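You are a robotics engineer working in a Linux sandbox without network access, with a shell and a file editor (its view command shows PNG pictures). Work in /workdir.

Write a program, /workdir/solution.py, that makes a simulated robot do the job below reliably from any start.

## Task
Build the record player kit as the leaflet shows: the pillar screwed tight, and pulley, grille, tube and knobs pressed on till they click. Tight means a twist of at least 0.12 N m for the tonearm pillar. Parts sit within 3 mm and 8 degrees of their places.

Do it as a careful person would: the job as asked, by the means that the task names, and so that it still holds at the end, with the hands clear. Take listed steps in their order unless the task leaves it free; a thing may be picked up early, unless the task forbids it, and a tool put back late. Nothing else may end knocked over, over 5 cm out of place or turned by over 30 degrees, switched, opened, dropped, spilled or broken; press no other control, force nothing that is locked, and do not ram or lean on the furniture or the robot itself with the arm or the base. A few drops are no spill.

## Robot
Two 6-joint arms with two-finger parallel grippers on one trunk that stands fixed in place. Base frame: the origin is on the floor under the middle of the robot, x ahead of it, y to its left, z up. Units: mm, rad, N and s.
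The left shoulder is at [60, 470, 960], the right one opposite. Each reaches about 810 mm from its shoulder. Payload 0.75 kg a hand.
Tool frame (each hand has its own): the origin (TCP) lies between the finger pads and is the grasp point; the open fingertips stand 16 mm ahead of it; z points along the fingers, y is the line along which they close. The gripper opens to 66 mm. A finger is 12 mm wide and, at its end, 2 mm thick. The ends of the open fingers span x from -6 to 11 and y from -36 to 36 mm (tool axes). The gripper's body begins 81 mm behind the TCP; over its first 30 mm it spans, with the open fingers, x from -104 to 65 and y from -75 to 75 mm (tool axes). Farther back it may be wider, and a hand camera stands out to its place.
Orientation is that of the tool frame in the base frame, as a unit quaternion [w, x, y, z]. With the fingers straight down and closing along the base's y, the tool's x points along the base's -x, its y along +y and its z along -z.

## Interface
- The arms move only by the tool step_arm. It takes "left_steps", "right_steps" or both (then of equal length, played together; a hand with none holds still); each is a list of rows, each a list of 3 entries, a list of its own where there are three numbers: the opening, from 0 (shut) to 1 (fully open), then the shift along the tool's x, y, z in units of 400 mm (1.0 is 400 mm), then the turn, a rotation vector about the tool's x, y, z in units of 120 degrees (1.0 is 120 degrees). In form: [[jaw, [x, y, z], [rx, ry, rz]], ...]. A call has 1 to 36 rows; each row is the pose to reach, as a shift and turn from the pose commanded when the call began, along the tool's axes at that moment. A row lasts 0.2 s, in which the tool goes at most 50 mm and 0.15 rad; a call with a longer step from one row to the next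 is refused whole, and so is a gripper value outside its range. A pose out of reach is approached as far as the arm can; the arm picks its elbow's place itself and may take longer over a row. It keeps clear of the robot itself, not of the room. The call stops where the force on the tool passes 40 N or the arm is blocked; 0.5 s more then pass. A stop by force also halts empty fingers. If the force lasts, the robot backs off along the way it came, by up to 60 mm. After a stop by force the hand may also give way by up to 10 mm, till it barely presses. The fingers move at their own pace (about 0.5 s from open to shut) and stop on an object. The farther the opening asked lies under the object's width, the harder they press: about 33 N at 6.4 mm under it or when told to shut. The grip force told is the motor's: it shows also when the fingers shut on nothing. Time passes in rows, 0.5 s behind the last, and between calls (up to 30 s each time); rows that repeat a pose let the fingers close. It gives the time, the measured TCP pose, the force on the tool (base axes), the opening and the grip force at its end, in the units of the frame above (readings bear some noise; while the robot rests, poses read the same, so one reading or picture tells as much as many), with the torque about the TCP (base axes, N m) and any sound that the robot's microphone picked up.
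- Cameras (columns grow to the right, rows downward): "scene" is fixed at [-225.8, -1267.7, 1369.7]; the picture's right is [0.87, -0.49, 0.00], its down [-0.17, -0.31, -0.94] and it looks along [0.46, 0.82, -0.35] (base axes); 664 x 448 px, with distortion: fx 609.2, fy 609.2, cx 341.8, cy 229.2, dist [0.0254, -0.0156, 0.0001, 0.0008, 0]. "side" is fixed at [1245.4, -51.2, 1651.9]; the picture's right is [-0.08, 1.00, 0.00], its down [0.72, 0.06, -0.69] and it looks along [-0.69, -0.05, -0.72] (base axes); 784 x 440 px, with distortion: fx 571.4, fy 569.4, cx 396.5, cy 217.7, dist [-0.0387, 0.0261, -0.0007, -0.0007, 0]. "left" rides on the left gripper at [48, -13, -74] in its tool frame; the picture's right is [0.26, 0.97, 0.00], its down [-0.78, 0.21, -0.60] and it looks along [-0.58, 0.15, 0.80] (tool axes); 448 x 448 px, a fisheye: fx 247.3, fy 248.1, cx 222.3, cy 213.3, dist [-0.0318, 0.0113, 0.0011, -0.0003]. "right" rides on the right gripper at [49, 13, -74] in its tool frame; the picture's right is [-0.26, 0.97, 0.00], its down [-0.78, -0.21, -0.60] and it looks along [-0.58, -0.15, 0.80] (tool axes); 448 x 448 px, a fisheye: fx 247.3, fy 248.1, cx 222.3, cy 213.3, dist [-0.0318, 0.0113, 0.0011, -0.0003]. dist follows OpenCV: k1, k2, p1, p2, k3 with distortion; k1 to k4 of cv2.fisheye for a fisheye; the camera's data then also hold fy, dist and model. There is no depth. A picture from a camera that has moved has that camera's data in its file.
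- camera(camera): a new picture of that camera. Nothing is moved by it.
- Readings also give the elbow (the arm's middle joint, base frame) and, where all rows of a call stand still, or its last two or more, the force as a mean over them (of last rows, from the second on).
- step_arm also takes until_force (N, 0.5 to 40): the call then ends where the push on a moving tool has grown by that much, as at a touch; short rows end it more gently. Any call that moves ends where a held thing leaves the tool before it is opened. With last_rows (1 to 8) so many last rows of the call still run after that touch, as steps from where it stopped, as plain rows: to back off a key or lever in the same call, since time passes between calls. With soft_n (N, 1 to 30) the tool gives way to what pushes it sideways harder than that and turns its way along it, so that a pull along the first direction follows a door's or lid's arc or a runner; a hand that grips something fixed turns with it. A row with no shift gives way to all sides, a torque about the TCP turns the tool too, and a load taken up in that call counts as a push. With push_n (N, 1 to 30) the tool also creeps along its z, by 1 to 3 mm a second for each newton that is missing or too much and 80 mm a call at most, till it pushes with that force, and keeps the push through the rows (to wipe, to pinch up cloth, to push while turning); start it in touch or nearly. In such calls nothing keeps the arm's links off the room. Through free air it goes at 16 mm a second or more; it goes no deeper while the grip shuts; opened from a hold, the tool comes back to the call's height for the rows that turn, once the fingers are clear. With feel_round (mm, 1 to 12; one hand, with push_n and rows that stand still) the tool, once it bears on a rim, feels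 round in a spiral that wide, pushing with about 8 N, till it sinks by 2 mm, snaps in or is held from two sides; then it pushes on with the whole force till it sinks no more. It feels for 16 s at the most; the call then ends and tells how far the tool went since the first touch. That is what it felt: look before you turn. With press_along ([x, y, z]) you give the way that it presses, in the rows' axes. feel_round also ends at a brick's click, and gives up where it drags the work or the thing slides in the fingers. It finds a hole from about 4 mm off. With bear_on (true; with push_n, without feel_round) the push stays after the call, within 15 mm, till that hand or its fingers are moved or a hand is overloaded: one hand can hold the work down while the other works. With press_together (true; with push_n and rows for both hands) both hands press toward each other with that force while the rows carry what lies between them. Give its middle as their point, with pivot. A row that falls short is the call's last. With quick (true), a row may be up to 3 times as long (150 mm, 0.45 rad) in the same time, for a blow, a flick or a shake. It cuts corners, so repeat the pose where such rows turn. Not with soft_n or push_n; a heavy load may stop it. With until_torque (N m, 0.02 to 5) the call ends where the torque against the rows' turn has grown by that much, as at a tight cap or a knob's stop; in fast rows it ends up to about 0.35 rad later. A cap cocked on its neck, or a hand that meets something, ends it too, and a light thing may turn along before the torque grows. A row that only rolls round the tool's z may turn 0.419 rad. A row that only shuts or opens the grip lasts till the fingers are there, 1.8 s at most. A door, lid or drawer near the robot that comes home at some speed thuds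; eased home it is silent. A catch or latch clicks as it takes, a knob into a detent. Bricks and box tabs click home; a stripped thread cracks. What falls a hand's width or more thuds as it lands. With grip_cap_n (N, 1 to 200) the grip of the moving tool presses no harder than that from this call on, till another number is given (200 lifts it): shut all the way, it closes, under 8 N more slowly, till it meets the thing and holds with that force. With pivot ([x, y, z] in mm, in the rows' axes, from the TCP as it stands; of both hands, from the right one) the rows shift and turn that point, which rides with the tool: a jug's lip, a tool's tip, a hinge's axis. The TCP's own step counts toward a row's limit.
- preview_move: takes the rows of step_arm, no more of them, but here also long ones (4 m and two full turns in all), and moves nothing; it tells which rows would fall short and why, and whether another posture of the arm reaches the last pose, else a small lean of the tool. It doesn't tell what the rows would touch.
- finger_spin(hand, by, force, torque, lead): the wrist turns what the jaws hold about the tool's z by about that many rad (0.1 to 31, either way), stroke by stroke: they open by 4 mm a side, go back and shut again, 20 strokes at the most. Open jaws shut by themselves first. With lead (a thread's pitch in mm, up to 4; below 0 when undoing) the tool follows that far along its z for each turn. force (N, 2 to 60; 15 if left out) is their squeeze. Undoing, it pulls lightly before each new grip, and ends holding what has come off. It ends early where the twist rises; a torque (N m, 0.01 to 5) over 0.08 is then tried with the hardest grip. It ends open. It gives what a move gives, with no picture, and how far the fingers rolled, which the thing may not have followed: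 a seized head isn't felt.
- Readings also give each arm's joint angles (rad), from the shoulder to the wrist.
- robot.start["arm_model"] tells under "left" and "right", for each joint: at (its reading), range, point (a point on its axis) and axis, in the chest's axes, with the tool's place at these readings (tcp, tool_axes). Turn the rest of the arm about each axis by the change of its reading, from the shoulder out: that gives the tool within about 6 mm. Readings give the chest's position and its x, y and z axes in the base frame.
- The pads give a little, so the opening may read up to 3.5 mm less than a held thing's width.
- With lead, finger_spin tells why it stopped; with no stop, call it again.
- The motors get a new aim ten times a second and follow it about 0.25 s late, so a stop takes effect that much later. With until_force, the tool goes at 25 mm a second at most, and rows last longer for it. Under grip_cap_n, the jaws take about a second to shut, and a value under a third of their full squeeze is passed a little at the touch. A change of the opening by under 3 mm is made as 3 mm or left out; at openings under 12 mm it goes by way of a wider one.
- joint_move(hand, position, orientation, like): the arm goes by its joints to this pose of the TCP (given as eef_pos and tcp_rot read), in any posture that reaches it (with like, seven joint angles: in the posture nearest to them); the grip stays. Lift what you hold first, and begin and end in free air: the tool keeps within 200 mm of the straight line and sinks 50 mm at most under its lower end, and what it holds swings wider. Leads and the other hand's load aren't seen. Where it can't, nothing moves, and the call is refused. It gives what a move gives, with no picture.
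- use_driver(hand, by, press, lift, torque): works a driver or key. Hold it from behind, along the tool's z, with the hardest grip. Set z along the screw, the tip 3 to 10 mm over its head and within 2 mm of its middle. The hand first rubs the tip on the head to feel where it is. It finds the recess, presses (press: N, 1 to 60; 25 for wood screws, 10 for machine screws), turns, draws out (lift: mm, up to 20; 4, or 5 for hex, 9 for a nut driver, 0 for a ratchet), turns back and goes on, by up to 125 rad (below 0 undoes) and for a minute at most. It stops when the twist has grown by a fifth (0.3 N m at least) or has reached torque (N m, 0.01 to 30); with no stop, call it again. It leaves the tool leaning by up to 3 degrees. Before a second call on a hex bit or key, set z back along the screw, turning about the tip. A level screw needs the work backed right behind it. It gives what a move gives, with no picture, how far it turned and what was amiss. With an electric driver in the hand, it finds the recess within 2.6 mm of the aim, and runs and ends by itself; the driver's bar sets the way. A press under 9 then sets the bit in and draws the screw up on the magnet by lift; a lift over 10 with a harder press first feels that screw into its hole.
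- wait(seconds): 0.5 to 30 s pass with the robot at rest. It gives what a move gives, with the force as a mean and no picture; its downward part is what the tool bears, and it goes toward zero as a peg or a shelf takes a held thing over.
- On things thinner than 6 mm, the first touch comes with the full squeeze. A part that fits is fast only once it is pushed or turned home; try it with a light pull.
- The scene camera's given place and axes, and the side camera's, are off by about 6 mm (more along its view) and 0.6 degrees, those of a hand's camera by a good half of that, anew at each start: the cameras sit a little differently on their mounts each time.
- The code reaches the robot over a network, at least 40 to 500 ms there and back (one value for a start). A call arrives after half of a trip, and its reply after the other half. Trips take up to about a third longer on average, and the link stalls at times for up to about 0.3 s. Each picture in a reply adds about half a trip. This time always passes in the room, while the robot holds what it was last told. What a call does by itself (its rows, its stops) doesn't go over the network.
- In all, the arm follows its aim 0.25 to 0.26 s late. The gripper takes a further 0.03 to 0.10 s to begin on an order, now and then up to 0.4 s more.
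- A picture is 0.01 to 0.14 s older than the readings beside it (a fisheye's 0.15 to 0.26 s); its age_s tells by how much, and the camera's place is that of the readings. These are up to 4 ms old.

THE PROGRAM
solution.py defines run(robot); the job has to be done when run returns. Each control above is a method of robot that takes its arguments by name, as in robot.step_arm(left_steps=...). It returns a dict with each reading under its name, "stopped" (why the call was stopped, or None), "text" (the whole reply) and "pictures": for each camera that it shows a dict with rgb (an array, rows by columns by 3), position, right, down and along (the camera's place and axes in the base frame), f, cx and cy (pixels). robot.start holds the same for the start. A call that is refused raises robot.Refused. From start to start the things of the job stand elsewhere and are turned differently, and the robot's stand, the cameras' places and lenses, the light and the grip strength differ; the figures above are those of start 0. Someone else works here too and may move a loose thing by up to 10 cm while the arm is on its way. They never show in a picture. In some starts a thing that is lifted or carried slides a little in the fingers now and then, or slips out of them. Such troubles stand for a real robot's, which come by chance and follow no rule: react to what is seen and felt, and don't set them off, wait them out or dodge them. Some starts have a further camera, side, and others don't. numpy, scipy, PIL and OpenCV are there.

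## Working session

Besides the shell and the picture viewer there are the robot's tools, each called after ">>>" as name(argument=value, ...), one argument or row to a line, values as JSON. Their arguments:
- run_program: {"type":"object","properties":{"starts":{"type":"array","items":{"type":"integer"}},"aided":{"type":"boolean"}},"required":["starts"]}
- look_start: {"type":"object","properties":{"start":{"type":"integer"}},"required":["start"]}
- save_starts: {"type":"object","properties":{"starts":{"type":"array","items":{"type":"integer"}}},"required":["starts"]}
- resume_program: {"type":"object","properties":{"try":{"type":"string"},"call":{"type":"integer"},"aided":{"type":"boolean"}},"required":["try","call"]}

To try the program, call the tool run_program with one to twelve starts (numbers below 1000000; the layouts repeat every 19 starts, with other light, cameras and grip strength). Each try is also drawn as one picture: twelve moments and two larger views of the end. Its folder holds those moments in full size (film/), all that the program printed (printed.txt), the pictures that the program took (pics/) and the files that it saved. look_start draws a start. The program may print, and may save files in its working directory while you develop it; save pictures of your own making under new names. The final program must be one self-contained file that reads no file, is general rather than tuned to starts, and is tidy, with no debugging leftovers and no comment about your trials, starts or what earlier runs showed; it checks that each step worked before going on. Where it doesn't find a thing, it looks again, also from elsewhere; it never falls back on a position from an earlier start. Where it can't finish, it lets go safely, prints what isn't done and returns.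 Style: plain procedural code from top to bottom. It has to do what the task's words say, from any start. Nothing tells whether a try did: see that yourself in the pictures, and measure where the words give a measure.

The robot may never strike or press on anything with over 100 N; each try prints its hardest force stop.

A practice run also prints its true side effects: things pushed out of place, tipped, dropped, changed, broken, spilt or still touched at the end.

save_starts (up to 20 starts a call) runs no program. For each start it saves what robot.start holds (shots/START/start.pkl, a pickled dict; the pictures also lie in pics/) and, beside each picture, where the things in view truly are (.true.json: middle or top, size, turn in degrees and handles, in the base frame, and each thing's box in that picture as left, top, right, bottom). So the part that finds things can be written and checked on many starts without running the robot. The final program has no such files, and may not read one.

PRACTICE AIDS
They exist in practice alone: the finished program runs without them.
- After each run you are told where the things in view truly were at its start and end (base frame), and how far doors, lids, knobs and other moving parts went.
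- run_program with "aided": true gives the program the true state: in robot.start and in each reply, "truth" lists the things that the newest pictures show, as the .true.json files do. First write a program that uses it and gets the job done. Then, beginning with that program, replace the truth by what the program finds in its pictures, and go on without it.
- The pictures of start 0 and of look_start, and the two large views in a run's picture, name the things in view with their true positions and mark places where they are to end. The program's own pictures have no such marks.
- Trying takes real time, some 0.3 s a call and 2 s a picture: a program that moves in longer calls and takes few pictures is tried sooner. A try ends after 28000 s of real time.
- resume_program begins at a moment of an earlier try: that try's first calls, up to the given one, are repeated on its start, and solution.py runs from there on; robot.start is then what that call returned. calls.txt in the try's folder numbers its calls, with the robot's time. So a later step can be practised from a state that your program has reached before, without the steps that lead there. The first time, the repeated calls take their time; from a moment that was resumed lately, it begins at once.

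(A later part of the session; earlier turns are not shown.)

```bash
cd /workdir; grep -A15 CRASH runs/046_start9500/log.txt; cat dev/hooks.py; python3 dev/sum.py 046
```

```text
CRASH Traceback (most recent call last):
  File "solution.py", line 2258, in run
    if cell is None: return real(robot)
                            ~~~~^^^^^^^
  File "solution.py", line 2243, in run
    build(cell)
    ~~~~~^^^^^^
  File "solution.py", line 2228, in build
    install(cell, step)
    ~~~~~~~^^^^^^^^^^^^
  File "solution.py", line 2189, in install
    carry(cell, name)
    ~~~~~^^^^^^^^^^^^
  File "solution.py", line 2150, in carry
    pick_up(cell, name, plan)
    ~~~~~~~^^^^^^^^^^^^^^^^^^
import pickle,numpy as np,time,os,glob,json
np.set_printoptions(precision=1,suppress=True,linewidth=220)
def print(*a):
    open('log.txt','a').write(' '.join(map(str,a))+'\n')
def pv(v):
    m=float(v['rgb'].max());return dict(v,rgb=(v['rgb']*(255/m)+.5).astype(np.uint8),scale=m/255)
def pack(cell,views=True):
    c={k:v for k,v in cell.items() if k not in('robot',)};c['reply']={'clock':cell['reply'].get('clock')}
    c['views']=[v.get('file') or pv(v) for v in cell['views']] if views else []
    for h in('left','right'):
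        c[h]=dict(c[h])
        if 'open view' in c[h]: c[h]['open view']={k:v for k,v in c[h]['open view'].items() if k!='rgb'}
    return c
def unpack_view(v):
    if isinstance(v,str): v=dict(pickle.load(open(v,'rb'))['view'],file=v)
    v['rgb']=v['rgb'].astype(np.float32)*np.float32(v['scale']);return v
def load(f):
    c=pickle.load(open(f,'rb'));c['views']=[unpack_view(v) for v in c['views']];return c
IDX='/workdir/dev/index.txt'
def key(c): return [*c['left']['read'][:3,3],*c['right']['read'][:3,3]]
S={'n':0,'truth':{},'t0':time.time()}
def checkpoint(cell,label):
    f=os.path.abspath('ck%d.pkl'%S['arm_n']);pickle.dump(pack(cell),open(f,'wb'))
    open(IDX,'a').write(json.dumps([f,S['arm_n'],key(cell)])+'\n');print('== %s: call %d, clock %.0f, cpu %.0f, real %.0f'%(label,S['arm_n'],cell['reply']['clock'],time.process_time(),time.time()-S['t0']))
def resume(robot,G):
    st=robot.start
    if st['clock']<1: return None
    k=np.r_[st['left_eef_pos'],st['right_eef_pos']];I=[json.loads(l) for l in open(IDX)];I=[i for i in I if os.path.exists(i[0])][::-1]
    f,n,kk=min(I,key=lambda i:round(np.abs(k-i[2]).sum(),1));print('resume',f,n,np.abs(k-kk).max().round(1));S['n']=S['arm_n']=n
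    cell=load(f);cell['robot']=robot;cell.setdefault('fitted',{});cell.setdefault('clicks',0);cell.setdefault('failed',[]);cell.setdefault('amiss',{});cell.setdefault('fast',{n:True for n in cell['fitted']})
    if '/dev/cell' in f: cell['poses']=pickle.load(open(f.replace('/cell','/found'),'rb'))
    for h in('left','right'): cell[h].setdefault('drift',9)
    for v in cell['views']: G['place_view'](cell[v['hand']],v)
    G['note_readings'](cell,st);return cell
def wrap(robot,G):
    for m in('step_arm','joint_move','camera','finger_spin','wait','preview_move','use_driver'):
        def mk(m,f):
            def g(**k):
                S['n']+=1;r=f(**k)
                if m not in('camera','preview_move'): S['arm_n']=S['n']
                if m=='camera': S['truth']={**S['truth'],**{t['name']:t for t in r.get('truth',[])}}
                extra={a:b for a,b in r.items() if a not in('text','clock','pictures','truth') and not a.startswith(('left','right','chest','stops so')) and b}
                if extra or m=='finger_spin' or 'push_n' in k: print('  #%d'%S['n'],' | '.join(l for l in r['text'].split('\n') if not l.startswith(('left','right','chest','clock','stops so'))).replace('; the commanded pose is now the measured one','').replace('it sank and bears again, or is held from two sides','SANK').replace('tool went since the first touch','went').replace('stopped in row','row'))
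                return r
            return g
        setattr(robot,m,mk(m,getattr(robot,m)))
    look=G['look']
    def look2(cell,hand):
        v=look(cell,hand);f=os.path.abspath('v%d.pkl'%S['n']);c=pack(cell,False);c.pop('sightings');c.pop('truth',0)
        pickle.dump({'view':pv(v),'cell':c,'truth':S['truth']},open(f,'wb'));v['file']=f;return v
    G['look']=look2
def spy(G,name,fmt):
    f=G[name]
    def g(*a,**k):
        r=f(*a,**k);s=fmt(r,*a,**k)
        if s: print('  #%d %s %s'%(S['n'],name,s))
        return r
    G[name]=g
TN={'speaker':'small speaker','tonearm':'tonearm','motor':'small motor','tube':'amplifier tube'}
def truth_of(T,n):
    r=[t for t in T if (t['name']==TN[n] if n in TN else n.split()[0] in t['name'])];return r[-1] if r and 'knob' not in n else None
def true_miss(G,n):
    T=list(S['truth'].values());t,p=truth_of(T,n),truth_of(T,'plinth')
    if t and p: return 'TRUE %s tilt %s'%(G['transform'](G['inverse'](G['on_table'](*p['centre'][:2],np.radians(p['yaw']))),np.array(t['centre'])),t.get('tilt'))
def true_off(G,c,n):
    T=list(S['truth'].values());t,p=truth_of(T,n),truth_of(T,'plinth')
    if n not in c['poses']: return 'NOT FOUND true %s'%(t and [t['centre'],t.get('tilt')])
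    m=G['middle'](n,c['poses'][n]);tilt=np.degrees(np.arccos(c['poses'][n][2,2].clip(-1,1)))
    return 'at %s t%.0f'%(m.round(),tilt)+(' true off %s t%s'%((t['centre']-m).round(),t.get('tilt')) if t else '')
def spies(G):
    G['print']=print
    tw=lambda p:G['to_twist'](p)*[57.3,57.3,57.3,1,1,1];tr=G['transform'];inv=G['inverse']
    ag=G['agreement'];A=[]
    def ag2(*a,**k):
        r=ag(*a,**k);A.append(r);del A[:-12];return r
    G['agreement']=ag2
    spy(G,'grasp',lambda r,c,h,g,*a:'seen %.2f miss %s width %s'%(A[-1] if A else 0,tr(inv(g)@c[h]['tool'],G['PINCH'])-G['PINCH'],c[h]['width']))
    spy(G,'plan_pick',lambda r,c,n:'%s %s w%d/%d pitch %.0f lean %.0f cost %.1f %s'%(n,r['hand'],r['width'],r['span'],np.degrees(np.arccos(-r['hold'][2,2].clip(-1,1))),np.degrees(np.arccos(-r['tool'][2,2].clip(-1,1))),r['cost'],true_off(G,c,n)))
    spy(G,'plan_put',lambda r,c,h,s:'%s lean %.0f'%('seat' if r[1] else 'stop %s'%r[0][:2,3].round(),np.degrees(np.arccos(-(r[0]@inv(c[h]['held pose']))[2,2].clip(-1,1)))))
    spy(G,'plan_slide',lambda r,c,s:'%s %s -> %s (goal %s)'%(r[0]+' web %s lean %.0f'%(r[1][:2,3].round(),np.degrees(np.arccos(-r[1][2,2].clip(-1,1)))),r[3][0,:2,3],r[3][-1,:2,3],s[-1,:2,3]))
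    spy(G,'locate_plinth',lambda r,c,h:'%s yaw %.1f'%(c['poses']['plinth'][:2,3],np.degrees(G['heading'](c['poses']['plinth'][:3,0]))))
    spy(G,'candidates',lambda r,c,n,v:'%s %s'%(n,[round(float(x[0]),2) for x in r[:3]]) if not r or r[0][0]<.3 else '');spy(G,'rake',lambda r,c,n:n)
    spy(G,'examine',lambda r,c,n,*a:'%s %.2f'%(n,r[0])+(' ends %.2f %.2f'%tuple(A[-2:]) if n in('hub','pillar') else ''))
    spy(G,'spot',lambda r,c,n,v,l:n+' '+true_off(G,c,n))
    spy(G,'put_aside',lambda r,*a:'ok')
    spy(G,'inspect',lambda r,c,n:'%s %.2f at %s err %s %s'%(n,max(A[-len(np.arange(0,G['KIT'][n]['depth']+3,4)):]),G['middle'](n,c['fitted'][n]),np.array(G['seat_error'](c,n))*[1,1,57.3],true_miss(G,n)) if n in c['fitted'] else '%s NOT SEEN %s'%(n,true_miss(G,n)))
    spy(G,'track_plinth',lambda r,*a:'NONE' if r is None else '')
    f=G['sight_held']
    def sh(c,v):
        a=c[v['hand']];p=a['held pose'];f(c,v);print('  #%d held %.2f moved %s w %s tilt %.0f/%s'%(S['n'],ag([v],G['shape_of'](a['held']),v['tool']@a['held pose']),tw(G['shift'](*-G['PINCH'])@a['held pose']@inv(p)@G['shift'](*G['PINCH']))[[1,3,5]],a['width'],np.degrees(np.arccos(min(1,(a['tool']@a['held pose'])[2,2]))),(truth_of(S['truth'].values(),a['held']) or {}).get('tilt')))
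    G['sight_held']=sh
    eh=G['empty_hands']
    def eh2(c):
        eh(c)
        if S.get('ck')!=S['arm_n'] and not c['views']: S['ck']=S['arm_n'];checkpoint(c,next((s for s in G['STEPS'] if s not in c['done']),'end'))
        if os.path.exists('STOP') or os.path.exists('/workdir/dev/STOP'): G['PATIENCE']=0;raise G['Setback']('dev stop')
    G['empty_hands']=eh2
    pl=G['play']
    def play(c,h,aims,**k):
        a=c[h];a0,j0=a['aim'],a['joints'];r=pl(c,h,aims,**k)
        open('trace.txt','a').write('#%d %s n%d daim %s dq %s lead %s F %s w %s\n'%(S['n'],h[0],len(aims),(a['aim']-a0)*1e3,(a['joints']-j0)*1e3,(a['aim']-a['joints']-G['sag'](a,a['joints']))*1e3,c['reply'][h+'_ft_force'],a['width']))
        R=c['reply'];open('raw.txt','a').write(json.dumps([S['n'],h,a['held'],list(a['aim']),list(a['joints']),R[h+'_joint angles'],R[h+'_ft_force'],R[h+'_torque'],list(a['push'])])+'\n')
        return r
    G['play']=play
9500 L0 hub: call 652, clock 920, cpu 153, real 1415 | 210:spot pillar NOT FOUND; 280:motor is not where it was; CRASH Traceback (most recent call last): | picks {'motor': 2} | off {}
9503 L3 hub: call 771, clock 1296, cpu 146, real 1681 | 197:fingers missed the counterweight; 262:fingers missed the counterweight; 346:fingers missed the counterweight; 574:pulley is not where it was; CRASH Traceback (most recent call last): | picks {'bush': 2, 'pulley': 2} | off {}
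9504 L4 hub: call 1136, clock 1521, cpu 127, real 2003 | 315:plinth is not where it was; 424:bush is not where it was; 582:FORCESTOP; 647:FORCESTOP; 807:FORCESTOP; CRASH Traceback (most recent call last): | picks {'motor': 2, 'bush': 3, 'pulley': 5} | off {'bush': ([1.0, 0.0, 6.0], 6), 'hub': ([2.0, 2.0, 6.0], 5)}
9506 L6 hub: call 714, clock 1078, cpu 148, real 1485 | 140:spot platter t0 true off [-11 9 0] t0; 140:spot bush t0 true off [-11 8 -0] t0; 140:spot cartridge t1 true off [3 10 0] t0; 154:spot hub t43 true off [-14 7 0] t44; 154:spot grille t1 true off [5 11 -1] t0; 154:spot tonearm t1 true off [0 10 1] t0; 154:spot rest t0 true off [2 11 1] t0; 168:spot pulley t87 true off [3 14 -0] t90; 168:spot speaker t2 true off [4 13 0] t2; 168:spot tube t88 true off [3 15 -0] t92; 211:spot pillar t89 true off [2 12 -1] t90; 211:spot counterweight t89 true off [3 13 -0] t63; 288:spot cartridge t77 true off [-12 3 -1] t74; 366:bush is not where it was; 386:spot bush t71 true off [-9 10 0] t71; CRASH Traceback (most recent call last): | picks {'bush': 2, 'pulley': 2} | off {}
9507 L7 hub: call 730, clock 1027, cpu 139, real 1487 | 203:cartridge couldn't be taken as it lay; 467:FORCESTOP; CRASH Traceback (most recent call last): | picks {'hub': 2} | off {}
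9508 L8 hub: call 694, clock 996, cpu 167, real 1480 | 154:spot adapter NOT FOUND; 264:spot adapter NOT FOUND; CRASH Traceback (most recent call last): | picks {} | off {}
9512 L12 hub: call 570, clock 831, cpu 121, real 1281 | 204:FORCESTOP; 223:plinth is not where it was; CRASH Traceback (most recent call last): | picks {'motor': 2} | off {}
9514 L14 hub: call 665, clock 962, cpu 123, real 1500 | 244:motor is not where it was; 573:hub doesn't go in; CRASH Traceback (most recent call last): | picks {'motor': 2, 'hub': 2} | off {}
9517 L17 hub: call 795, clock 1178, cpu 152, real 1595 | 212:spot pulley NOT FOUND; 308:motor is not where it was; 534:pulley is not where it was; 554:spot pulley NOT FOUND; CRASH Traceback (most recent call last): | picks {'motor': 3, 'pulley': 2} | off {}
9518 L18 hub: call 758, clock 1089, cpu 138, real 1539 | 370:bush is not where it was; 643:idler is not where it was; CRASH Traceback (most recent call last): | picks {'bush': 2, 'idler': 2} | off {}
```

```bash
cd /workdir; tail -4 runs/046_start9500/log.txt; sed -i 's/def sh(c,v):/def sh(c,v,*k,**kk):/; s/p=a\[.held pose.\];f(c,v);/p=a["held pose"];f(c,v,*k,**kk);/' dev/hooks.py; grep -n "def sh" -A1 dev/hooks.py | cut -c1-150; wc -l src/*; cat src/90_run.py
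```

```text
    sight_held(cell, look(cell, hand), np.inf)
    ~~~~~~~~~~^^^^^^^^^^^^^^^^^^^^^^^^^^^^^^^^
TypeError: spies.<locals>.sh() takes 2 positional arguments but 3 were given

89:    def sh(c,v,*k,**kk):
90-        a=c[v['hand']];p=a["held pose"];f(c,v,*k,**kk);print('  #%d held %.2f moved %s w %s tilt %.0f/%s'%(S['n'],ag([v],G['shape_of'](a['held']),v
   314 src/10_arm.py
   139 src/20_shapes.py
   135 src/25_kit.py
   229 src/30_vision.py
    90 src/40_calibration.py
   255 src/45_finding.py
   196 src/50_moving.py
   219 src/60_planning.py
   474 src/70_handling.py
   200 src/90_run.py
  2251 total


# ---------------------------------------------------------------- the job

STEPS = ("survey", "plinth", *KIT)
EXPOSED = {"idler", "hub", "platter", "adapter", "rest", "tube", *SWINGING}    # parts that a knock may unseat
STUCK_AFTER = {"bush": 6, "pillar": 5}    # after so many tries these parts are left as they are, since they don't come out again
PATIENCE = 24                             # how many actions a step may take


def new_cell(robot):
    """All that the program knows."""
    cell = {
        "robot": robot, "dice": np.random.default_rng(0), "clicks": 0,
        "views": [], "sightings": [],    # of the survey
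        "poses": {"robot": HERE},        # of the things whose places are known
        "last seen": {},                 # places of the other parts
        "fitted": {},                    # poses of the parts on the plinth, in its frame
        "unchecked": set(),              # those of them that need a look
        "fast": Counter(),               # whether a part has clicked or is tight
        "amiss": {},                     # whether a part was left short of its place
        "failed": [],                    # tool poses that haven't served in the present step
        "done": set(), "searches": Counter(), "pressed": Counter(),
        **{hand: new_arm(robot, hand) for hand in HANDS}}
    note_readings(cell, robot.start)
    return cell


def seek(cell, name):
    """Look for a part round the place where it was last seen, farther afield each time. Whatever else has moved there is found anew."""
    poses, last = cell["poses"], cell["last seen"].get(name)
    cell["searches"][name] += 1
    if cell["searches"][name] == 1 and last is not None and KIT[name]["parent"] in cell["done"]:
        if name in cell["amiss"] or length((last - middle(name, seat_of(cell, name)))[:2]) < 30 + radius_of(name) / 2:
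            set_fitted(cell, name, inverse(poses["plinth"]) @ seat_of(cell, name))
            inspect(cell, name)
            if name in poses:
                return
    views, radius = [], 130 * cell["searches"][name] ** 2
    for hand in HANDS:
        places = np.array([place for place in reachable_field(cell, hand) if nearest_hand(cell, place) == hand
                           and (last is None or length((place - last)[:2]) < radius)])
        if len(places) > 5:
            views += look_over(cell, hand, places, 2 + len(places) // 35)
    for view in best_views(views, poses["plinth"][:3, 3], 130, 1):
        track_plinth(cell, view)
    for tray in TRAYS:
        showing = best_views(views, poses[tray][:3, 3], 120, 4)
        if showing:
            moved_tray = find_furniture(cell, tray, showing, poses[tray][:3, 3])
            if agreement(showing, SHAPES[tray], moved_tray) > 1.3 * agreement(showing, SHAPES[tray], poses[tray]):
                poses[tray] = moved_tray
    for other in KIT.keys() & poses.keys() - cell["fitted"].keys():
        showing = best_views(views, middle(other, poses[other]), radius_of(other), 3)
        if len(showing) == 3 and not still_there(cell, other, showing):
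            forget(cell, other)
    for other in SEARCH_ORDER:
        if other not in poses:
            spot(cell, other, views, LIKELY if cell["searches"][other] < 2 else EXPECTED)


def make_way(cell, name, stands, receivers):
    """Lay a part where the plinth won't pass. A hand that isn't among its receivers lays it where both hands reach it."""
    holds, widths, poor = holds_of(name)
    ahead = dict(cell, poses={**cell["poses"], "plinth 1": stands[len(stands) // 2], "plinth 2": stands[-1]})
    places, onward = {}, {}
    for hand in HANDS:
        places[hand] = free_place(ahead, (hand,), name) if hand in receivers else free_place(cell, HANDS, name)
        laying = [grasp_costs(cell, hand, name, pose, holds, widths)[1] for pose in staging_poses(name, places[hand])]
        onward[hand] = poor + np.min(laying, (0, 2), initial=3) + 10 * (hand not in receivers)
    plan = best_grasp(cell, name, holds, widths, onward)
    pick_up(cell, name, plan)
    put_aside(cell, plan["hand"], places[plan["hand"]])


def draw_plinth_near(cell):
    """Take the next action that brings the plinth into easy reach. It then covers all of the table that both
    hands reach, so the cartridge must first get to the side of a hand that can fit it."""
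    poses, fitters = cell["poses"], [hand for hand in HANDS if np.isfinite(crossing_cost(cell, hand))]
    stands, in_the_way = plan_way(cell)
    lost = [name for name in KIT if name not in poses and cell["searches"][name] < 2]
    if lost:
        seek(cell, lost[0])
    elif "cartridge" in poses and nearest_hand(cell, poses["cartridge"][:3, 3]) not in fitters:
        make_way(cell, "cartridge", stands, fitters)
    elif length((stands[-1] - stands[0])[:3, 3]) < 40 or cell["pressed"]["plinth"] > 4:
        cell["done"].add("plinth")
    elif in_the_way:
        make_way(cell, in_the_way[0], stands, fitters if in_the_way[0] == "cartridge" else HANDS)
    else:
        cell["pressed"]["plinth"] += 1
        slide_plinth(cell, stands)


def carry(cell, name):
    """Take a part to its seat, or to the next stop on the way there."""
    plan = plan_pick(cell, name)
    hand = plan["hand"]
    pick_up(cell, name, plan)
    pose, final = plan_put(cell, hand, plan["stops"])
    if not final:
        put_down(cell, hand, pose)
    elif name == "cartridge":
        hold_down(cell, hand, pose @ inverse(cell[hand]["held pose"]))
        put_in(cell, hand, pose)
        press(cell, name)
    else:
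        put_in(cell, hand, pose)


def install(cell, name):
    """Take the next action toward a part's sitting home in its seat."""
    kit, pressed = KIT[name], cell["pressed"][name]
    aside, proud, lean = seat_error(cell, name) if name in cell["fitted"] else (np.inf,) * 3
    entered = aside < 6 and proud < kit["depth"] - 1.5 and lean < 0.3
    if kit["click"] or name == "pillar":
        home = cell["fast"][name] and entered and proud < 2.8
    else:
        home = np.hypot(aside, proud) < 2.8 and lean < 0.12 and proud < (1.3 if name == "bush" and pressed < 4 else 2.8 if pressed else 2)
    if name not in cell["poses"]:
        seek(cell, name)
    elif home or entered and pressed >= STUCK_AFTER.get(name, np.inf):
        cell["done"].add(name)
        cell["failed"].clear()
        cell["amiss"][name] = not home
        if kit["round"]:
            set_fitted(cell, name, inverse(cell["poses"]["plinth"]) @ seat_of(cell, name) @ shift(0, 0, 0 if home else proud))
        if name == STEPS[-1]:
            cell["unchecked"] |= EXPOSED
    elif name == "pulley" and pressed > (proud > 0) and proud < 1.5 and lean < 0.3:    # it clicks only one way up
        set_fitted(cell, name, flipped(name, cell["fitted"][name]))
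    else:
        cell["unchecked"] |= SWINGING if name in SWINGING else {name}
        if entered and pressed < STUCK_AFTER.get(name, 3):
            cell["pressed"][name] += 1
            {"pillar": screw_tight, "counterweight": slide_home}.get(name, press)(cell, name)
        else:
            carry(cell, name)


def empty_hands(cell):
    """Take both hands off the work, and lay aside what they still hold."""
    ease_off(cell)
    for hand in HANDS:
        arm = cell[hand]
        if arm["held"] and arm["width"] > 2.5:
            put_aside(cell, hand, free_place(cell, (hand,), arm["held"]))
        elif arm["held"]:
            let_go(cell, hand)


def build(cell):
    """Work through the steps, one action at a time. After a setback the work so far is checked and, if need be, done again."""
    actions, shaken = Counter(), False
    while max(actions.values(), default=0) < PATIENCE:
        covered = {"idler", "hub"} if "platter" in cell["fitted"] else set()
        unchecked = [name for name in KIT if name in cell["fitted"] and name in cell["unchecked"] - covered]
        step = next((step for step in STEPS if step not in cell["done"]), None)
        if not step and not unchecked:
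            return
        try:
            empty_hands(cell)
            if shaken and step != "survey":
                locate_plinth(cell, active_hand(cell, cell["poses"]["plinth"][:3, 3]))
                shaken = False
            elif unchecked:
                cell["done"].discard(unchecked[0])
                inspect(cell, unchecked[0])
            else:
                actions[step] += 1
                if step == "survey":
                    survey(cell)
                    cell["done"].add(step)
                elif step == "plinth":
                    draw_plinth_near(cell)
                else:
                    install(cell, step)
        except (Setback, cell["robot"].Refused) as trouble:
            print("Setback:", trouble)
            actions[step] += 1
            shaken = True
            cell["failed"] += [cell[hand]["tool"] for hand in HANDS if not cell[hand]["parked"]]
            if any(cell[hand]["held"] and floor_at(cell, cell[hand]["tool"][:3, 3]) > TABLE + TRAY_HEIGHT for hand in HANDS):
                cell["unchecked"] |= EXPOSED


def run(robot):
    cell = new_cell(robot)
    try:
        for hand in HANDS:
            jump(cell, hand, park_joints(cell[hand]))
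        build(cell)
        empty_hands(cell)
    except (Setback, robot.Refused) as trouble:
        print("Stopped:", trouble)
    for hand in HANDS:
        with contextlib.suppress(Setback, robot.Refused):
            park(cell, hand)
    left = [name for name in KIT if name not in cell["done"] or cell["amiss"][name]]
    print("Not done: " + ", ".join(left) if left else "The record player is built.")
```

```bash
cd /workdir; cat src/70_handling.py
```

```text
# ---------------------------------------------------------------- keeping track of the work

def assembly(cell, without=None):
    """The shape of the plinth with the parts on it."""
    return join(SHAPES["plinth"], *[moved(shape_of(name), place) for name, place in cell["fitted"].items() if name != without])


def forget(cell, name):
    """Drop what is known of a part and of those that sit on it."""
    if name in cell["poses"]:
        cell["last seen"][name] = middle(name, cell["poses"].pop(name))
    cell["fitted"].pop(name, None)
    cell["done"].discard(name)
    for other in [other for other in cell["fitted"] if KIT[other]["parent"] == name]:
        forget(cell, other)


def set_plinth(cell, pose):
    plinth = on_table(*pose[:2, 3], heading(pose[:3, 0]))
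    cell["poses"].update({name: plinth @ place for name, place in cell["fitted"].items()}, plinth=plinth)


def held_solids(arm):
    return placed(shape_of(arm["held"])["solids"], arm["tool"] @ arm["held pose"]) if arm["held"] else NO_SOLIDS


def track_plinth(cell, view):
    """The pose in which a view shows the plinth, which may have been moved, or None if it doesn't show it."""
    shape, blockers = assembly(cell), np.concatenate([held_solids(cell[view["hand"]]), SHAPES["robot"]["solids"]])
    best, seen = LIKELY, None
    for guess in plinth_guesses(cell, view):
        pose = refine([view], shape, guess, stiffness([0.004, 0.004, 0.05], [10, 10, 2]), blockers, (14, 8, 5, 3, 2, 1.5))[0]
        score = agreement([view], shape, pose, blockers)
        if score > best:
            best, seen = 1.15 * score, pose
        if score > SURE:
            break
    if seen is not None:
        set_plinth(cell, seen)
    return seen


def locate_plinth(cell, hand):
    """Look for the plinth, from elsewhere if it doesn't show from where the hand is."""
    view = look(cell, hand)
    for _ in range(4):
        if track_plinth(cell, view) is not None:
            return
        view = look_over(cell, hand, ring_round(cell["poses"]["plinth"][:3, 3], 150), 1, level(cell["dice"].uniform(0, 7, 1)) + 2 * UP)[0]
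    raise Setback("the plinth doesn't show")


def approach(cell, hand, tool):
    """Go to a place above a tool pose on the plinth and look. Gives that pose as this hand must take it."""
    arm, hold = cell[hand], inverse(cell["poses"]["plinth"]) @ tool
    arm["jaw"] = JAW_OPEN
    travel(cell, hand, joints_for(arm, offset(tool, STANDOFF * UP)))
    plinth = track_plinth(cell, look(cell, hand))
    if plinth is None or length((plinth @ hold - tool)[:3, 3]) > 15:
        raise Setback("the plinth is not where it was")
    return plinth @ hold


# ---------------------------------------------------------------- sliding the plinth

PLINTH_DRAG = 11.0


def slide_plinth(cell, stands):
    """Draw the empty plinth through these poses by a web beside one of its holes."""
    hand, hold, width, stands = plan_slide(cell, stands)
    arm, poses = cell[hand], cell["poses"]
    tool = approach(cell, hand, poses["plinth"] @ hold)
    grasp(cell, hand, tool, "plinth", width, WEB_SPAN)
    hold = inverse(poses["plinth"]) @ arm["tool"]
    for start, end in zip(stands, stands[1:]):
        push = PLINTH_DRAG * unit(end[:3, 3] - start[:3, 3]) + 2 * UP
        if length(push - arm["push"]) > 2:
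            set_push(cell, hand, push)
        if arm["width"] < width - 8 or not glide(cell, hand, end @ hold, 15):
            break
        set_plinth(cell, arm["tool"] @ inverse(hold))
    set_push(cell, hand, 0 * UP)
    set_jaw(cell, hand, arm["width"] + SPARE + 4)
    back_off(cell, hand, 70)
    locate_plinth(cell, hand)


# ---------------------------------------------------------------- handling parts

CLOSE_UP = (12, 8, 5, 3, 2)    # how far from their expected places the edges of a near part are sought, in pixels
CHAMFER = 0.6                  # how far off the outline of a near part may seem for the light on its chamfers


def set_jaw(cell, hand, opening):
    cell[hand]["jaw"] = opening
    hold_still(cell, hand, 2)


def set_push(cell, hand, push):
    """Let the tool push with this force from where it is."""
    arm = cell[hand]
    arm["push"], arm["way"] = push, np.zeros(6)
    return play(cell, hand, np.linspace(arm["aim"], arm["joints"] + sag(arm, arm["joints"]), 3)[1:])


def grasp(cell, hand, tool, name, width, span, run_up=24):
    """Bring the tool to a pose along its fingers, and shut them on a thing that is from width to span wide."""
    arm = cell[hand]
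    arm["jaw"] = span + SPARE
    glide(cell, hand, tool @ shift(0, 0, -run_up), afresh=True)
    steer(cell, hand, tool, PINCH, tool[:3, 2], 5, 4.5)
    set_jaw(cell, hand, 0)
    if not width - 4.5 < arm["width"] < span + 5.5:
        let_go(cell, hand)
        raise Setback(f"the fingers missed the {name}")


def back_off(cell, hand, distance):
    arm = cell[hand]
    glide(cell, hand, arm["tool"] @ shift(0, 0, -distance), 15)
    if np.isinf(arm["drift"]):
        jump(cell, hand, arm["joints"])


def pick_up(cell, name, plan):
    """Look closely at a part and take it as planned."""
    hand, shape, expected = plan["hand"], shape_of(name), cell["poses"][name]
    arm = cell[hand]
    if np.isinf(plan["cost"]):
        (forget if name in cell["fitted"] else rake)(cell, name)
        raise Setback(f"the {name} couldn't be taken as it lay")
    arm["jaw"] = JAW_OPEN
    travel(cell, hand, joints_for(arm, plan["tool"] @ shift(0, 0, -STANDOFF)))
    view = look(cell, hand)
    others = near(obstacles(cell, (name, *TRAYS)), middle(name, expected), 120)
    seen = refine([view], shape, expected, gliding(name, expected, 0.008, 1.5), others, CLOSE_UP, CHAMFER)[0]
    threaded = name == "counterweight" and name in cell["fitted"] and seat_error(cell, name)[0] < 6
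    forget(cell, name)
    if agreement([view], shape, seen, others) < EXPECTED / (1 + min(cell["searches"][name], 2)):
        raise Setback(f"the {name} is not where it was")
    hull = transform(inverse(plan["hold"]), shape["hull"]) - FINGERTIP
    run_up = min(12 - hull[np.abs(hull[:, 0]) < 20, 2].min(initial=-12), STANDOFF - 5)
    grasp(cell, hand, seen @ inverse(expected) @ plan["tool"], name, plan["width"], plan["span"], run_up)
    arm["held"], arm["held pose"], arm["grip"] = name, inverse(plan["hold"]), plan["width"]
    cell["searches"][name] = cell["pressed"][name] = 0
    if threaded:
        glide(cell, hand, offset(arm["tool"], 32 * seat_of(cell, name)[:3, 2]), 6)
    glide(cell, hand, offset(arm["tool"], (35 + radius_of(name) / 2) * UP), 12, afresh=True)
    if name == "platter":    # it swings square to the fingers
        sight_held(cell, look(cell, hand), np.inf)


def rake(cell, name):
    """Draw a part toward a free place, with the shut fingers hooked over it as far as they reach."""
    pose, nail = cell["poses"][name], np.array([8.5, 0, FINGERTIP[2]])
    centre, hull = middle(name, pose), transform(pose, shape_of(name)["hull"])
    hand = nearest_hand(cell, centre)
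    arm, way = cell[hand], (free_place(cell, (hand,), name) - centre) * [1, 1, 0]
    bearing, height = heading(centre - arm["shoulder"][:3, 3]), hull[:, 2].max() - centre[2]
    forget(cell, name)
    behind, leans = np.reshape(np.meshgrid(np.arange(0, ((centre - hull) @ unit(way)).max() + 7, 1.5), np.arange(0, 1.1, 0.02)), (2, -1))
    tools = tool_pose(centre + (height - 3) * UP - np.outer(behind, unit(way)), bearing, leans) @ shift(*-nail)
    good = within_limits(joints_for(arm, tools) + [0, 0, 0, 0, 0.12, 0]) & (clearance(obstacles(cell), tools, hand_points(0), 3) > 0)
    if not good.any() or length(way) < 60:
        return
    best = np.where(good, behind - 10 * leans, -np.inf).argmax()
    arm["jaw"] = cell["searches"][name] = 0
    travel(cell, hand, joints_for(arm, offset(tools[best], STANDOFF * UP)))
    glide(cell, hand, offset(tools[best], 15 * UP), afresh=True)
    steer(cell, hand, offset(tools[best], -height * UP), nail, -UP, 3, 3)
    glide(cell, hand, tool_pose(transform(arm["tool"], nail) + 50 * unit(way), bearing, 0.8 * leans[best]) @ shift(*-nail), 5)
    glide(cell, hand, offset(arm["tool"], STANDOFF * UP), afresh=True)


def let_go(cell, hand):
    arm = cell[hand]
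    arm["held"], arm["jaw"] = None, arm["width"] + SPARE + 1
    hold_still(cell, hand, 2)
    back_off(cell, hand, STANDOFF)


def sight_held(cell, view, leeway=0.2):
    """Correct where the held part lies in the hand, in which it may have slipped. The tilt of a short part shows only
    from its side. The plan for the part holds as long as it hasn't turned by more than some leeway."""
    arm = cell[view["hand"]]
    shape, pose = shape_of(arm["held"]), arm["held pose"]
    pinch = shift(*-PINCH) @ pose
    lever = np.kron(np.eye(2), pinch[:3, :3])
    lever[3:, :3] = np.cross(pinch[:3, 3], pinch[:3, :3].T).T
    broadside = length(np.cross(unit(arm["mount"][:3, 3] - PINCH), pose[:3, 2]))
    swing = 0.01 + 0.1 * broadside ** 4 + 0.03 * (radius_of(arm["held"]) > 28)
    trust = lever.T @ stiffness([0.004, swing, 0.004], [1.5, 0.4, 1.5]) @ lever
    slips = [HERE, *turn("y", [-0.5, -0.22, 0.22, 0.5]), *shift([-5, 5, 0, 0], 0, [0, 0, -5, 5])]
    fits = [refine([view], shape, view["tool"] @ shift(*PINCH) @ slip @ pinch, trust, NO_SOLIDS, CLOSE_UP, CHAMFER)[0] for slip in slips]
    scores = [agreement([view], shape, fit) + 0.12 * (slip is HERE) + 0.15 * (slip[2, 2] == 1) for fit, slip in zip(fits, slips)]
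    arm["held pose"] = inverse(view["tool"]) @ fits[np.argmax(scores)]
    if length(to_twist(inverse(pose) @ arm["held pose"])[:3]) > leeway:
        raise Setback(f"the {arm['held']} has turned in the fingers")


def put_down(cell, hand, pose):
    """Lay the held part on the table."""
    arm = cell[hand]
    name = arm["held"]
    travel(cell, hand, joints_for(arm, offset(pose @ inverse(arm["held pose"]), 40 * UP)))
    sight_held(cell, look(cell, hand))
    tool = pose @ inverse(arm["held pose"])
    glide(cell, hand, offset(tool, 20 * UP), 14, afresh=True)
    steer(cell, hand, offset(tool, -4 * UP), PINCH, -UP, 3.5, 2.5)
    let_go(cell, hand)
    cell["poses"][name] = pose


def put_aside(cell, hand, place):
    """Lay the held part at a place on the table, at rest if its hold allows that. It has to be looked for then."""
    arm = cell[hand]
    name, arm["grip"] = arm["held"], arm["width"]
    resting = (staging_poses(name, place)[:, None] @ spins_of(name)).reshape(-1, 4, 4)
    as_held = set_down(name, turn("z", spaced(-np.pi, np.pi, 0.3)) @ arm["tool"] @ arm["held pose"], place, TABLE)
    poses = np.vstack([as_held, resting])
    costs = awkwardness(cell, hand, offset(poses @ inverse(arm["held pose"]), 3 * UP), np.array([arm["grip"]]), ())
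    costs[:len(as_held)] += 3
    put_down(cell, hand, poses[costs.argmin()])
    forget(cell, name)


def peek(cell, hand, tool, spot):
    """Look at a spot on the plinth past the fingers and the held part, from as near to a tool pose as may be,
    and from elsewhere if the plinth doesn't show. Gives the view and the plinth's pose in it."""
    arm, tried = cell[hand], []
    trial = dict(arm["open view"], joints=arm["joints"], width=arm["width"])
    place_view(arm, trial)
    held = held_solids(arm)
    tools = offset(tool, (np.arange(0, 250, 12)[:, None, None] * level(np.arange(16) * np.pi / 8)).reshape(-1, 3))
    for station in [*tools[within_limits(joints_for(arm, tools)) & (clearance(obstacles(cell), tools, carried_points(arm), 12) > 10)], tool]:
        points = transform(trial["tool"] @ inverse(station), ring_round(spot, 14))
        in_view = sample(trial["free"], project(trial, points)).all() and not hidden(held, trial["pose"][:3, 3], points).any()
        if (in_view or station is tool) and len(tried) < 3 and all(length((station - other)[:3, 3]) > 70 for other in tried):
            tried.append(station)
            travel(cell, hand, joints_for(arm, station))
            view = look(cell, hand)
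            plinth = track_plinth(cell, view)
            if plinth is not None:
                return view, plinth
    raise Setback("the plinth doesn't show")


# ---------------------------------------------------------------- fitting parts

SWINGING = {"tonearm", "counterweight", "cartridge"}
SNUG = 0.17     # N m as read: a little more than the wrist's own friction
TIGHT = 0.26    # that friction and the twist that is asked for


def lead_in(cell, hand, goal, axis):
    """Edge the held part toward its goal, and feel round for the way in where it bears on a rim. Tells whether it went in."""
    arm, kit = cell[hand], KIT[cell[hand]["held"]]
    depth, point, tool = kit["depth"], arm["held pose"][:3, 3], goal @ inverse(arm["held pose"])
    short = depth - 5.5 + steer(cell, hand, offset(tool, (5.5 - depth) * axis), point, axis, 1.8, 2.5)
    print("entry", transform(arm["tool"], point) - goal[:3, 3] + depth * axis, cell["reply"][hand + "_ft_force"])
    sunk = 0.0
    if short > depth - 4.8:
        hold_still(cell, hand, 2, push_n=4, feel_round=4, press_along=(axis @ arm["read"][:3, :3]).tolist())
        jump(cell, hand, arm["joints"])
        miss = goal[:3, 3] - transform(arm["tool"], point)
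        sunk = short - miss @ axis
        print("felt", transform(arm["tool"], point) - goal[:3, 3] + depth * axis, cell["reply"][hand + "_ft_force"])
        if short - sunk > depth - (4 if sunk < 2 else 1.5) or length(np.cross(miss, axis)) > 8:
            return False
    beyond = 0 if kit["parent"] == "tonearm" else 3
    short = steer(cell, hand, offset(arm["tool"], (short - sunk + beyond) * axis), point, axis, 3.5, 5) - beyond
    print("left", transform(arm["tool"], point) - goal[:3, 3], cell["reply"][hand + "_ft_force"])
    return axis[2] < -0.5 or short < 6


def pressing_costs(cell, hand, name, opening, beside=0.0):
    """Tool poses that set the fingertips on top of a part, at its middle or beside it, and their costs.
    Close to its trunk the robot doesn't press hard."""
    body = placed(shape_of(name)["solids"], cell["poses"][name])[-1 if name == "tube" else 0]
    spot = body["frame"][:3, 3] + body["frame"][:3, 2] * np.sign(body["frame"][2, 2]) * body["half"][2] + beside
    bearings, leans, spins = np.reshape(np.meshgrid(spaced(0, 2 * np.pi, 0.3), np.arange(0, 0.9, 0.12), np.arange(4) * np.pi / 2), (3, -1))
    tools = tool_pose(spot, bearings, leans, spins) @ shift(*-FINGERTIP)
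    return tools, (awkwardness(cell, hand, tools, np.array([opening]), (name,)) + joints_for(cell[hand], tools)[:, 1] + 3 * leans ** 2
                   + opening * np.abs(tools[:, 2, 1]) / 2 + 3 * np.abs(tools[:, :2, 0] @ body["frame"][:2, 2])
                   - clearance(SHAPES["robot"]["solids"], offset(tools, -25 * UP), hand_points(opening), 30) / 12
                   + (crossing_cost(cell, hand) if name == "cartridge" else 0))


def touch(cell, hand, tool, opening):
    """Lower the fingertips onto a part on the plinth."""
    tool = approach(cell, hand, tool)
    set_jaw(cell, hand, opening)
    glide(cell, hand, offset(tool, 15 * UP), afresh=True)
    steer(cell, hand, offset(tool, -10 * UP), FINGERTIP, -UP, 3.5, 4)


def hold_down(cell, hand, tool):
    """Let the other hand bear on the tonearm's hub, so that this one can press at a tool pose without tipping the tonearm."""
    helper = OTHER[hand]
    tools, costs = pressing_costs(cell, helper, "tonearm", 0)
    busy = np.concatenate([placed(SHAPES["hand"]["solids"], offset(tool, rise * UP)) for rise in (0, 50)])
    touch(cell, helper, tools[(costs + (50 - clearance(busy, tools, hand_points(JAW_OPEN), 50)) ** 2 / 300).argmin()], 0)
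    set_push(cell, helper, -20 * UP)
    cell["poses"]["hand"], cell[helper]["parked"] = cell[helper]["tool"], True


def ease_off(cell):
    """Lift each hand that presses on something."""
    cell["poses"].pop("hand", None)
    for hand in sorted(HANDS, key=lambda hand: cell[hand]["parked"]):
        arm = cell[hand]
        if arm["push"].any():
            set_push(cell, hand, 0 * UP)
            if np.isinf(arm["drift"]):
                jump(cell, hand, arm["joints"])
            set_jaw(cell, hand, 1.5 * arm["width"])
            glide(cell, hand, offset(arm["tool"], STANDOFF * UP), 15)
            arm["parked"] = False


def press(cell, name):
    """Press with the fingertips on a part that stands in its seat, harder and harder till it clicks or the force
    is at its limit. A bush that stays cocked is pressed at one side after another."""
    tries = cell["pressed"][name]
    beside = 8 * level(2.1 * tries) * (name == "bush" and 2 < tries < 6)
    opening = 0 if KIT[name]["click"] or beside.any() else min(1.1 * shape_of(name)["solids"]["half"][0, 0], 24)
    hands = [hand for hand in HANDS if not cell[hand]["push"].any()]
    tools, costs = map(np.array, zip(*[pressing_costs(cell, hand, name, opening, beside) for hand in hands]))
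    side, best = np.unravel_index(costs.argmin(), costs.shape)
    hand, arm, tool = hands[side], cell[hands[side]], tools[side, best]
    if name == "cartridge" and len(hands) == 2:
        hold_down(cell, hand, tool)
    clicks, lowest = cell["clicks"], transform(tool, FINGERTIP)[2] - seat_error(cell, name)[1] - 6
    if name == "tube":    # its top is round, so it is pushed by its sides
        tool, lowest = approach(cell, hand, offset(tool, -24 * UP)), lowest - 32
        grasp(cell, hand, tool, name, 20, 20, 34)
    else:
        touch(cell, hand, tool, opening)
    force, start = 8, transform(arm["tool"], FINGERTIP)
    for _ in range(14 if KIT[name]["click"] or name == "bush" else 7):
        force += 4 * (arm["load"] < 31)
        going, tip = set_push(cell, hand, -force * UP), transform(arm["tool"], FINGERTIP)
        if not going or cell["clicks"] > clicks or tip[2] < lowest or length((tip - start)[:2]) > 9:
            break
    print("pressed", force, transform(arm["tool"], FINGERTIP) - transform(tool, FINGERTIP), cell["reply"][hand + "_ft_force"])
    cell["fast"][name] |= cell["clicks"] > clicks
    cell["failed"].append(tool)
    ease_off(cell)


def slide_home(cell, name):
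    """Take a part that is threaded on a level rod, and slide it the rest of the way."""
    plan, inward = plan_pick(cell, name), -seat_of(cell, name)[:3, 2]
    hand = plan["hand"]
    if np.isinf(plan["cost"]):
        raise Setback(f"the {name} is out of reach")
    grasp(cell, hand, approach(cell, hand, plan["tool"]), name, plan["width"], plan["span"])
    steer(cell, hand, offset(cell[hand]["tool"], (seat_error(cell, name)[1] + 1) * inward), PINCH, inward, 2, 5)
    let_go(cell, hand)


def roll(cell, hand, angle):
    """Turn the tool about its fingers. Gives the twist that it then meets."""
    arm = cell[hand]
    play(cell, hand, np.linspace(arm["aim"], arm["aim"] + angle * np.eye(6)[5], int(abs(angle) / 0.4) + 2)[1:])
    return arm["twist"]


def screw_tight(cell, name):
    """Take a part that stands in its threaded hole from straight above, and turn it stroke by stroke till it
    has resisted twice. A stroke slows down where the twist rises, and ends before slipping fingers can wander."""
    grip, width = KIT[name]["grips"][0]
    tool = tool_pose((seat_of(cell, name) @ grip)[:3, 3] + 3 * UP)
    hand = nearest_hand(cell, tool[:3, 3])
    arm, resisted = cell[hand], 0
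    tool = approach(cell, hand, tool @ turn("z", -2.6 - joints_for(arm, tool)[5]))
    for _ in range(7):
        grasp(cell, hand, tool, name, width, width, 34)
        start, twists = transform(arm["tool"], PINCH * UP), [0]
        while resisted < 2 and arm["joints"][5] < 2.1 and len(twists) < 20 and length(transform(arm["tool"], PINCH * UP) - start) < 4:
            twists.append(roll(cell, hand, 0.06 if max(twists[-3:]) > SNUG else 0.4))
            resisted += twists[-1] > TIGHT
        print(twists, to_twist(inverse(tool) @ arm["tool"])[3:], transform(arm["tool"], PINCH * UP) - start)
        if resisted >= 2:
            break
        set_jaw(cell, hand, width + 2 * SPARE)
        roll(cell, hand, -2.8 - arm["joints"][5])
    cell["fast"][name] = resisted >= 2
    let_go(cell, hand)


def set_fitted(cell, name, place):
    """Note a part's pose on the plinth. What sits on the tonearm swings with it."""
    for other in cell["fitted"]:
        if KIT[other]["parent"] == name == "tonearm":
            cell["fitted"][other] = place @ inverse(cell["fitted"][name]) @ cell["fitted"][other]
    cell["fitted"][name] = place
    set_plinth(cell, cell["poses"]["plinth"])


def sight_seat(cell, view, plinth):
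    """Where a view shows the held part's seat, given where it shows the plinth. The tonearm swings, so it is fitted anew."""
    arm = cell[view["hand"]]
    kit = KIT[arm["held"]]
    parent = plinth @ cell["fitted"].get(kit["parent"], HERE)
    if kit["parent"] == "tonearm":
        parent = refine([view], SHAPES["tonearm"], parent, stiffness([0.002, 0.01, 0.04], [1, 1, 0.2]), held_solids(arm), CLOSE_UP)[0]
        set_fitted(cell, "tonearm", inverse(plinth) @ parent)
    return parent @ kit["seat"]


def put_in(cell, hand, pose):
    """Lead the held part into its seat, trying round it if need be, and let go."""
    arm = cell[hand]
    name, clicks = arm["held"], cell["clicks"]
    kit, seat = KIT[name], seat_of(cell, name)
    spin = inverse(seat) @ pose
    far, close = shift(0, 0, kit["depth"] + np.array([28, 11])) @ spin
    view, plinth = peek(cell, hand, seat @ far @ inverse(arm["held pose"]), seat[:3, 3])
    if length((seat_of(cell, name) - seat)[:3, 3]) > 15:
        raise Setback("the plinth is not where it was")
    sight_held(cell, view)
    if name in KNOBS and bore_shown([view], view["tool"] @ flipped(name, arm["held pose"]), NO_SOLIDS) > 0.05:
        raise Setback(f"the {name} is upside down")
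    seat = sight_seat(cell, view, plinth)
    travel(cell, hand, joints_for(arm, seat @ far @ inverse(arm["held pose"])))
    for attempt in range(2 if name in SWINGING else 4):
        glide(cell, hand, seat @ close @ inverse(arm["held pose"]), 14, afresh=True)
        view = look(cell, hand)
        sight_held(cell, view)
        plinth = refine([view], assembly(cell), plinth, stiffness(0.002, 0.6), held_solids(arm))[0]
        seat = sight_seat(cell, view, plinth)
        if lead_in(cell, hand, seat @ shift(*1.2 * np.sqrt(attempt) * level(2.4 * attempt)) @ spin, -seat[:3, 2]):
            cell["fast"][name] = cell["clicks"] > clicks
            let_go(cell, hand)
            set_plinth(cell, plinth)
            set_fitted(cell, name, inverse(plinth) @ seat @ turn("z", heading(spin[:3, 0])))
            return
        glide(cell, hand, seat @ far @ inverse(arm["held pose"]), 14, afresh=True)
    raise Setback(f"the {name} doesn't go in")


def inspect(cell, name):
    """Look at a part on the plinth from several sides and note its pose, or forget it if the part isn't there."""
    shape, poses, views = shape_of(name), cell["poses"], []
    centre = middle(name, poses[name])
    for view in look_over(cell, active_hand(cell, centre), ring_round(centre, radius_of(name)), 3, ring_round(UP, 1)):
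        plinth = track_plinth(cell, view)
        if plinth is not None:
            views.append(dict(view, pose=inverse(plinth) @ view["pose"]))
    if not views:
        raise Setback("the plinth is not where it was")
    others, outward = assembly(cell, name)["solids"], (inverse(poses["plinth"]) @ seat_of(cell, name))[:3, 2]
    place = offset(cell["fitted"][name], -seat_error(cell, name)[1] * outward)
    guesses = [offset(place, proud * outward) for proud in np.arange(0, KIT[name]["depth"] + 3, 4)]
    if name == "tonearm":    # it may be tipped on its rest, or swung away
        guesses += list(place @ shift(0, -90, 0) @ turn("x", [0.05, 0.1, 0.15]) @ shift(0, 90, 0))
        guesses.append(max(place @ turn("z", spaced(0, 2 * np.pi, 0.02)), key=lambda swung: agreement(views, shape, swung, others)))
    fits = [refine(views, shape, guess, stiffness(0.04, 2), others, slack=0.3)[0] for guess in guesses]
    scores = [agreement(views, shape, fit, others) for fit in fits]
    set_fitted(cell, name, fits[np.argmax(scores)])
    cell["unchecked"].discard(name)
    if max(scores) < EXPECTED:
        forget(cell, name)


def seat_error(cell, name):
    """How far a part lies beside its seat and stands out of it, and how much it leans."""
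    pose = inverse(seat_of(cell, name)) @ cell["poses"][name]
    miss = middle(name, pose) - middle(name, HERE)
    return length(miss[:2]), miss[2], np.arccos(min(abs(pose[2, 2]) if KIT[name]["reversible"] else pose[2, 2], 1))
```

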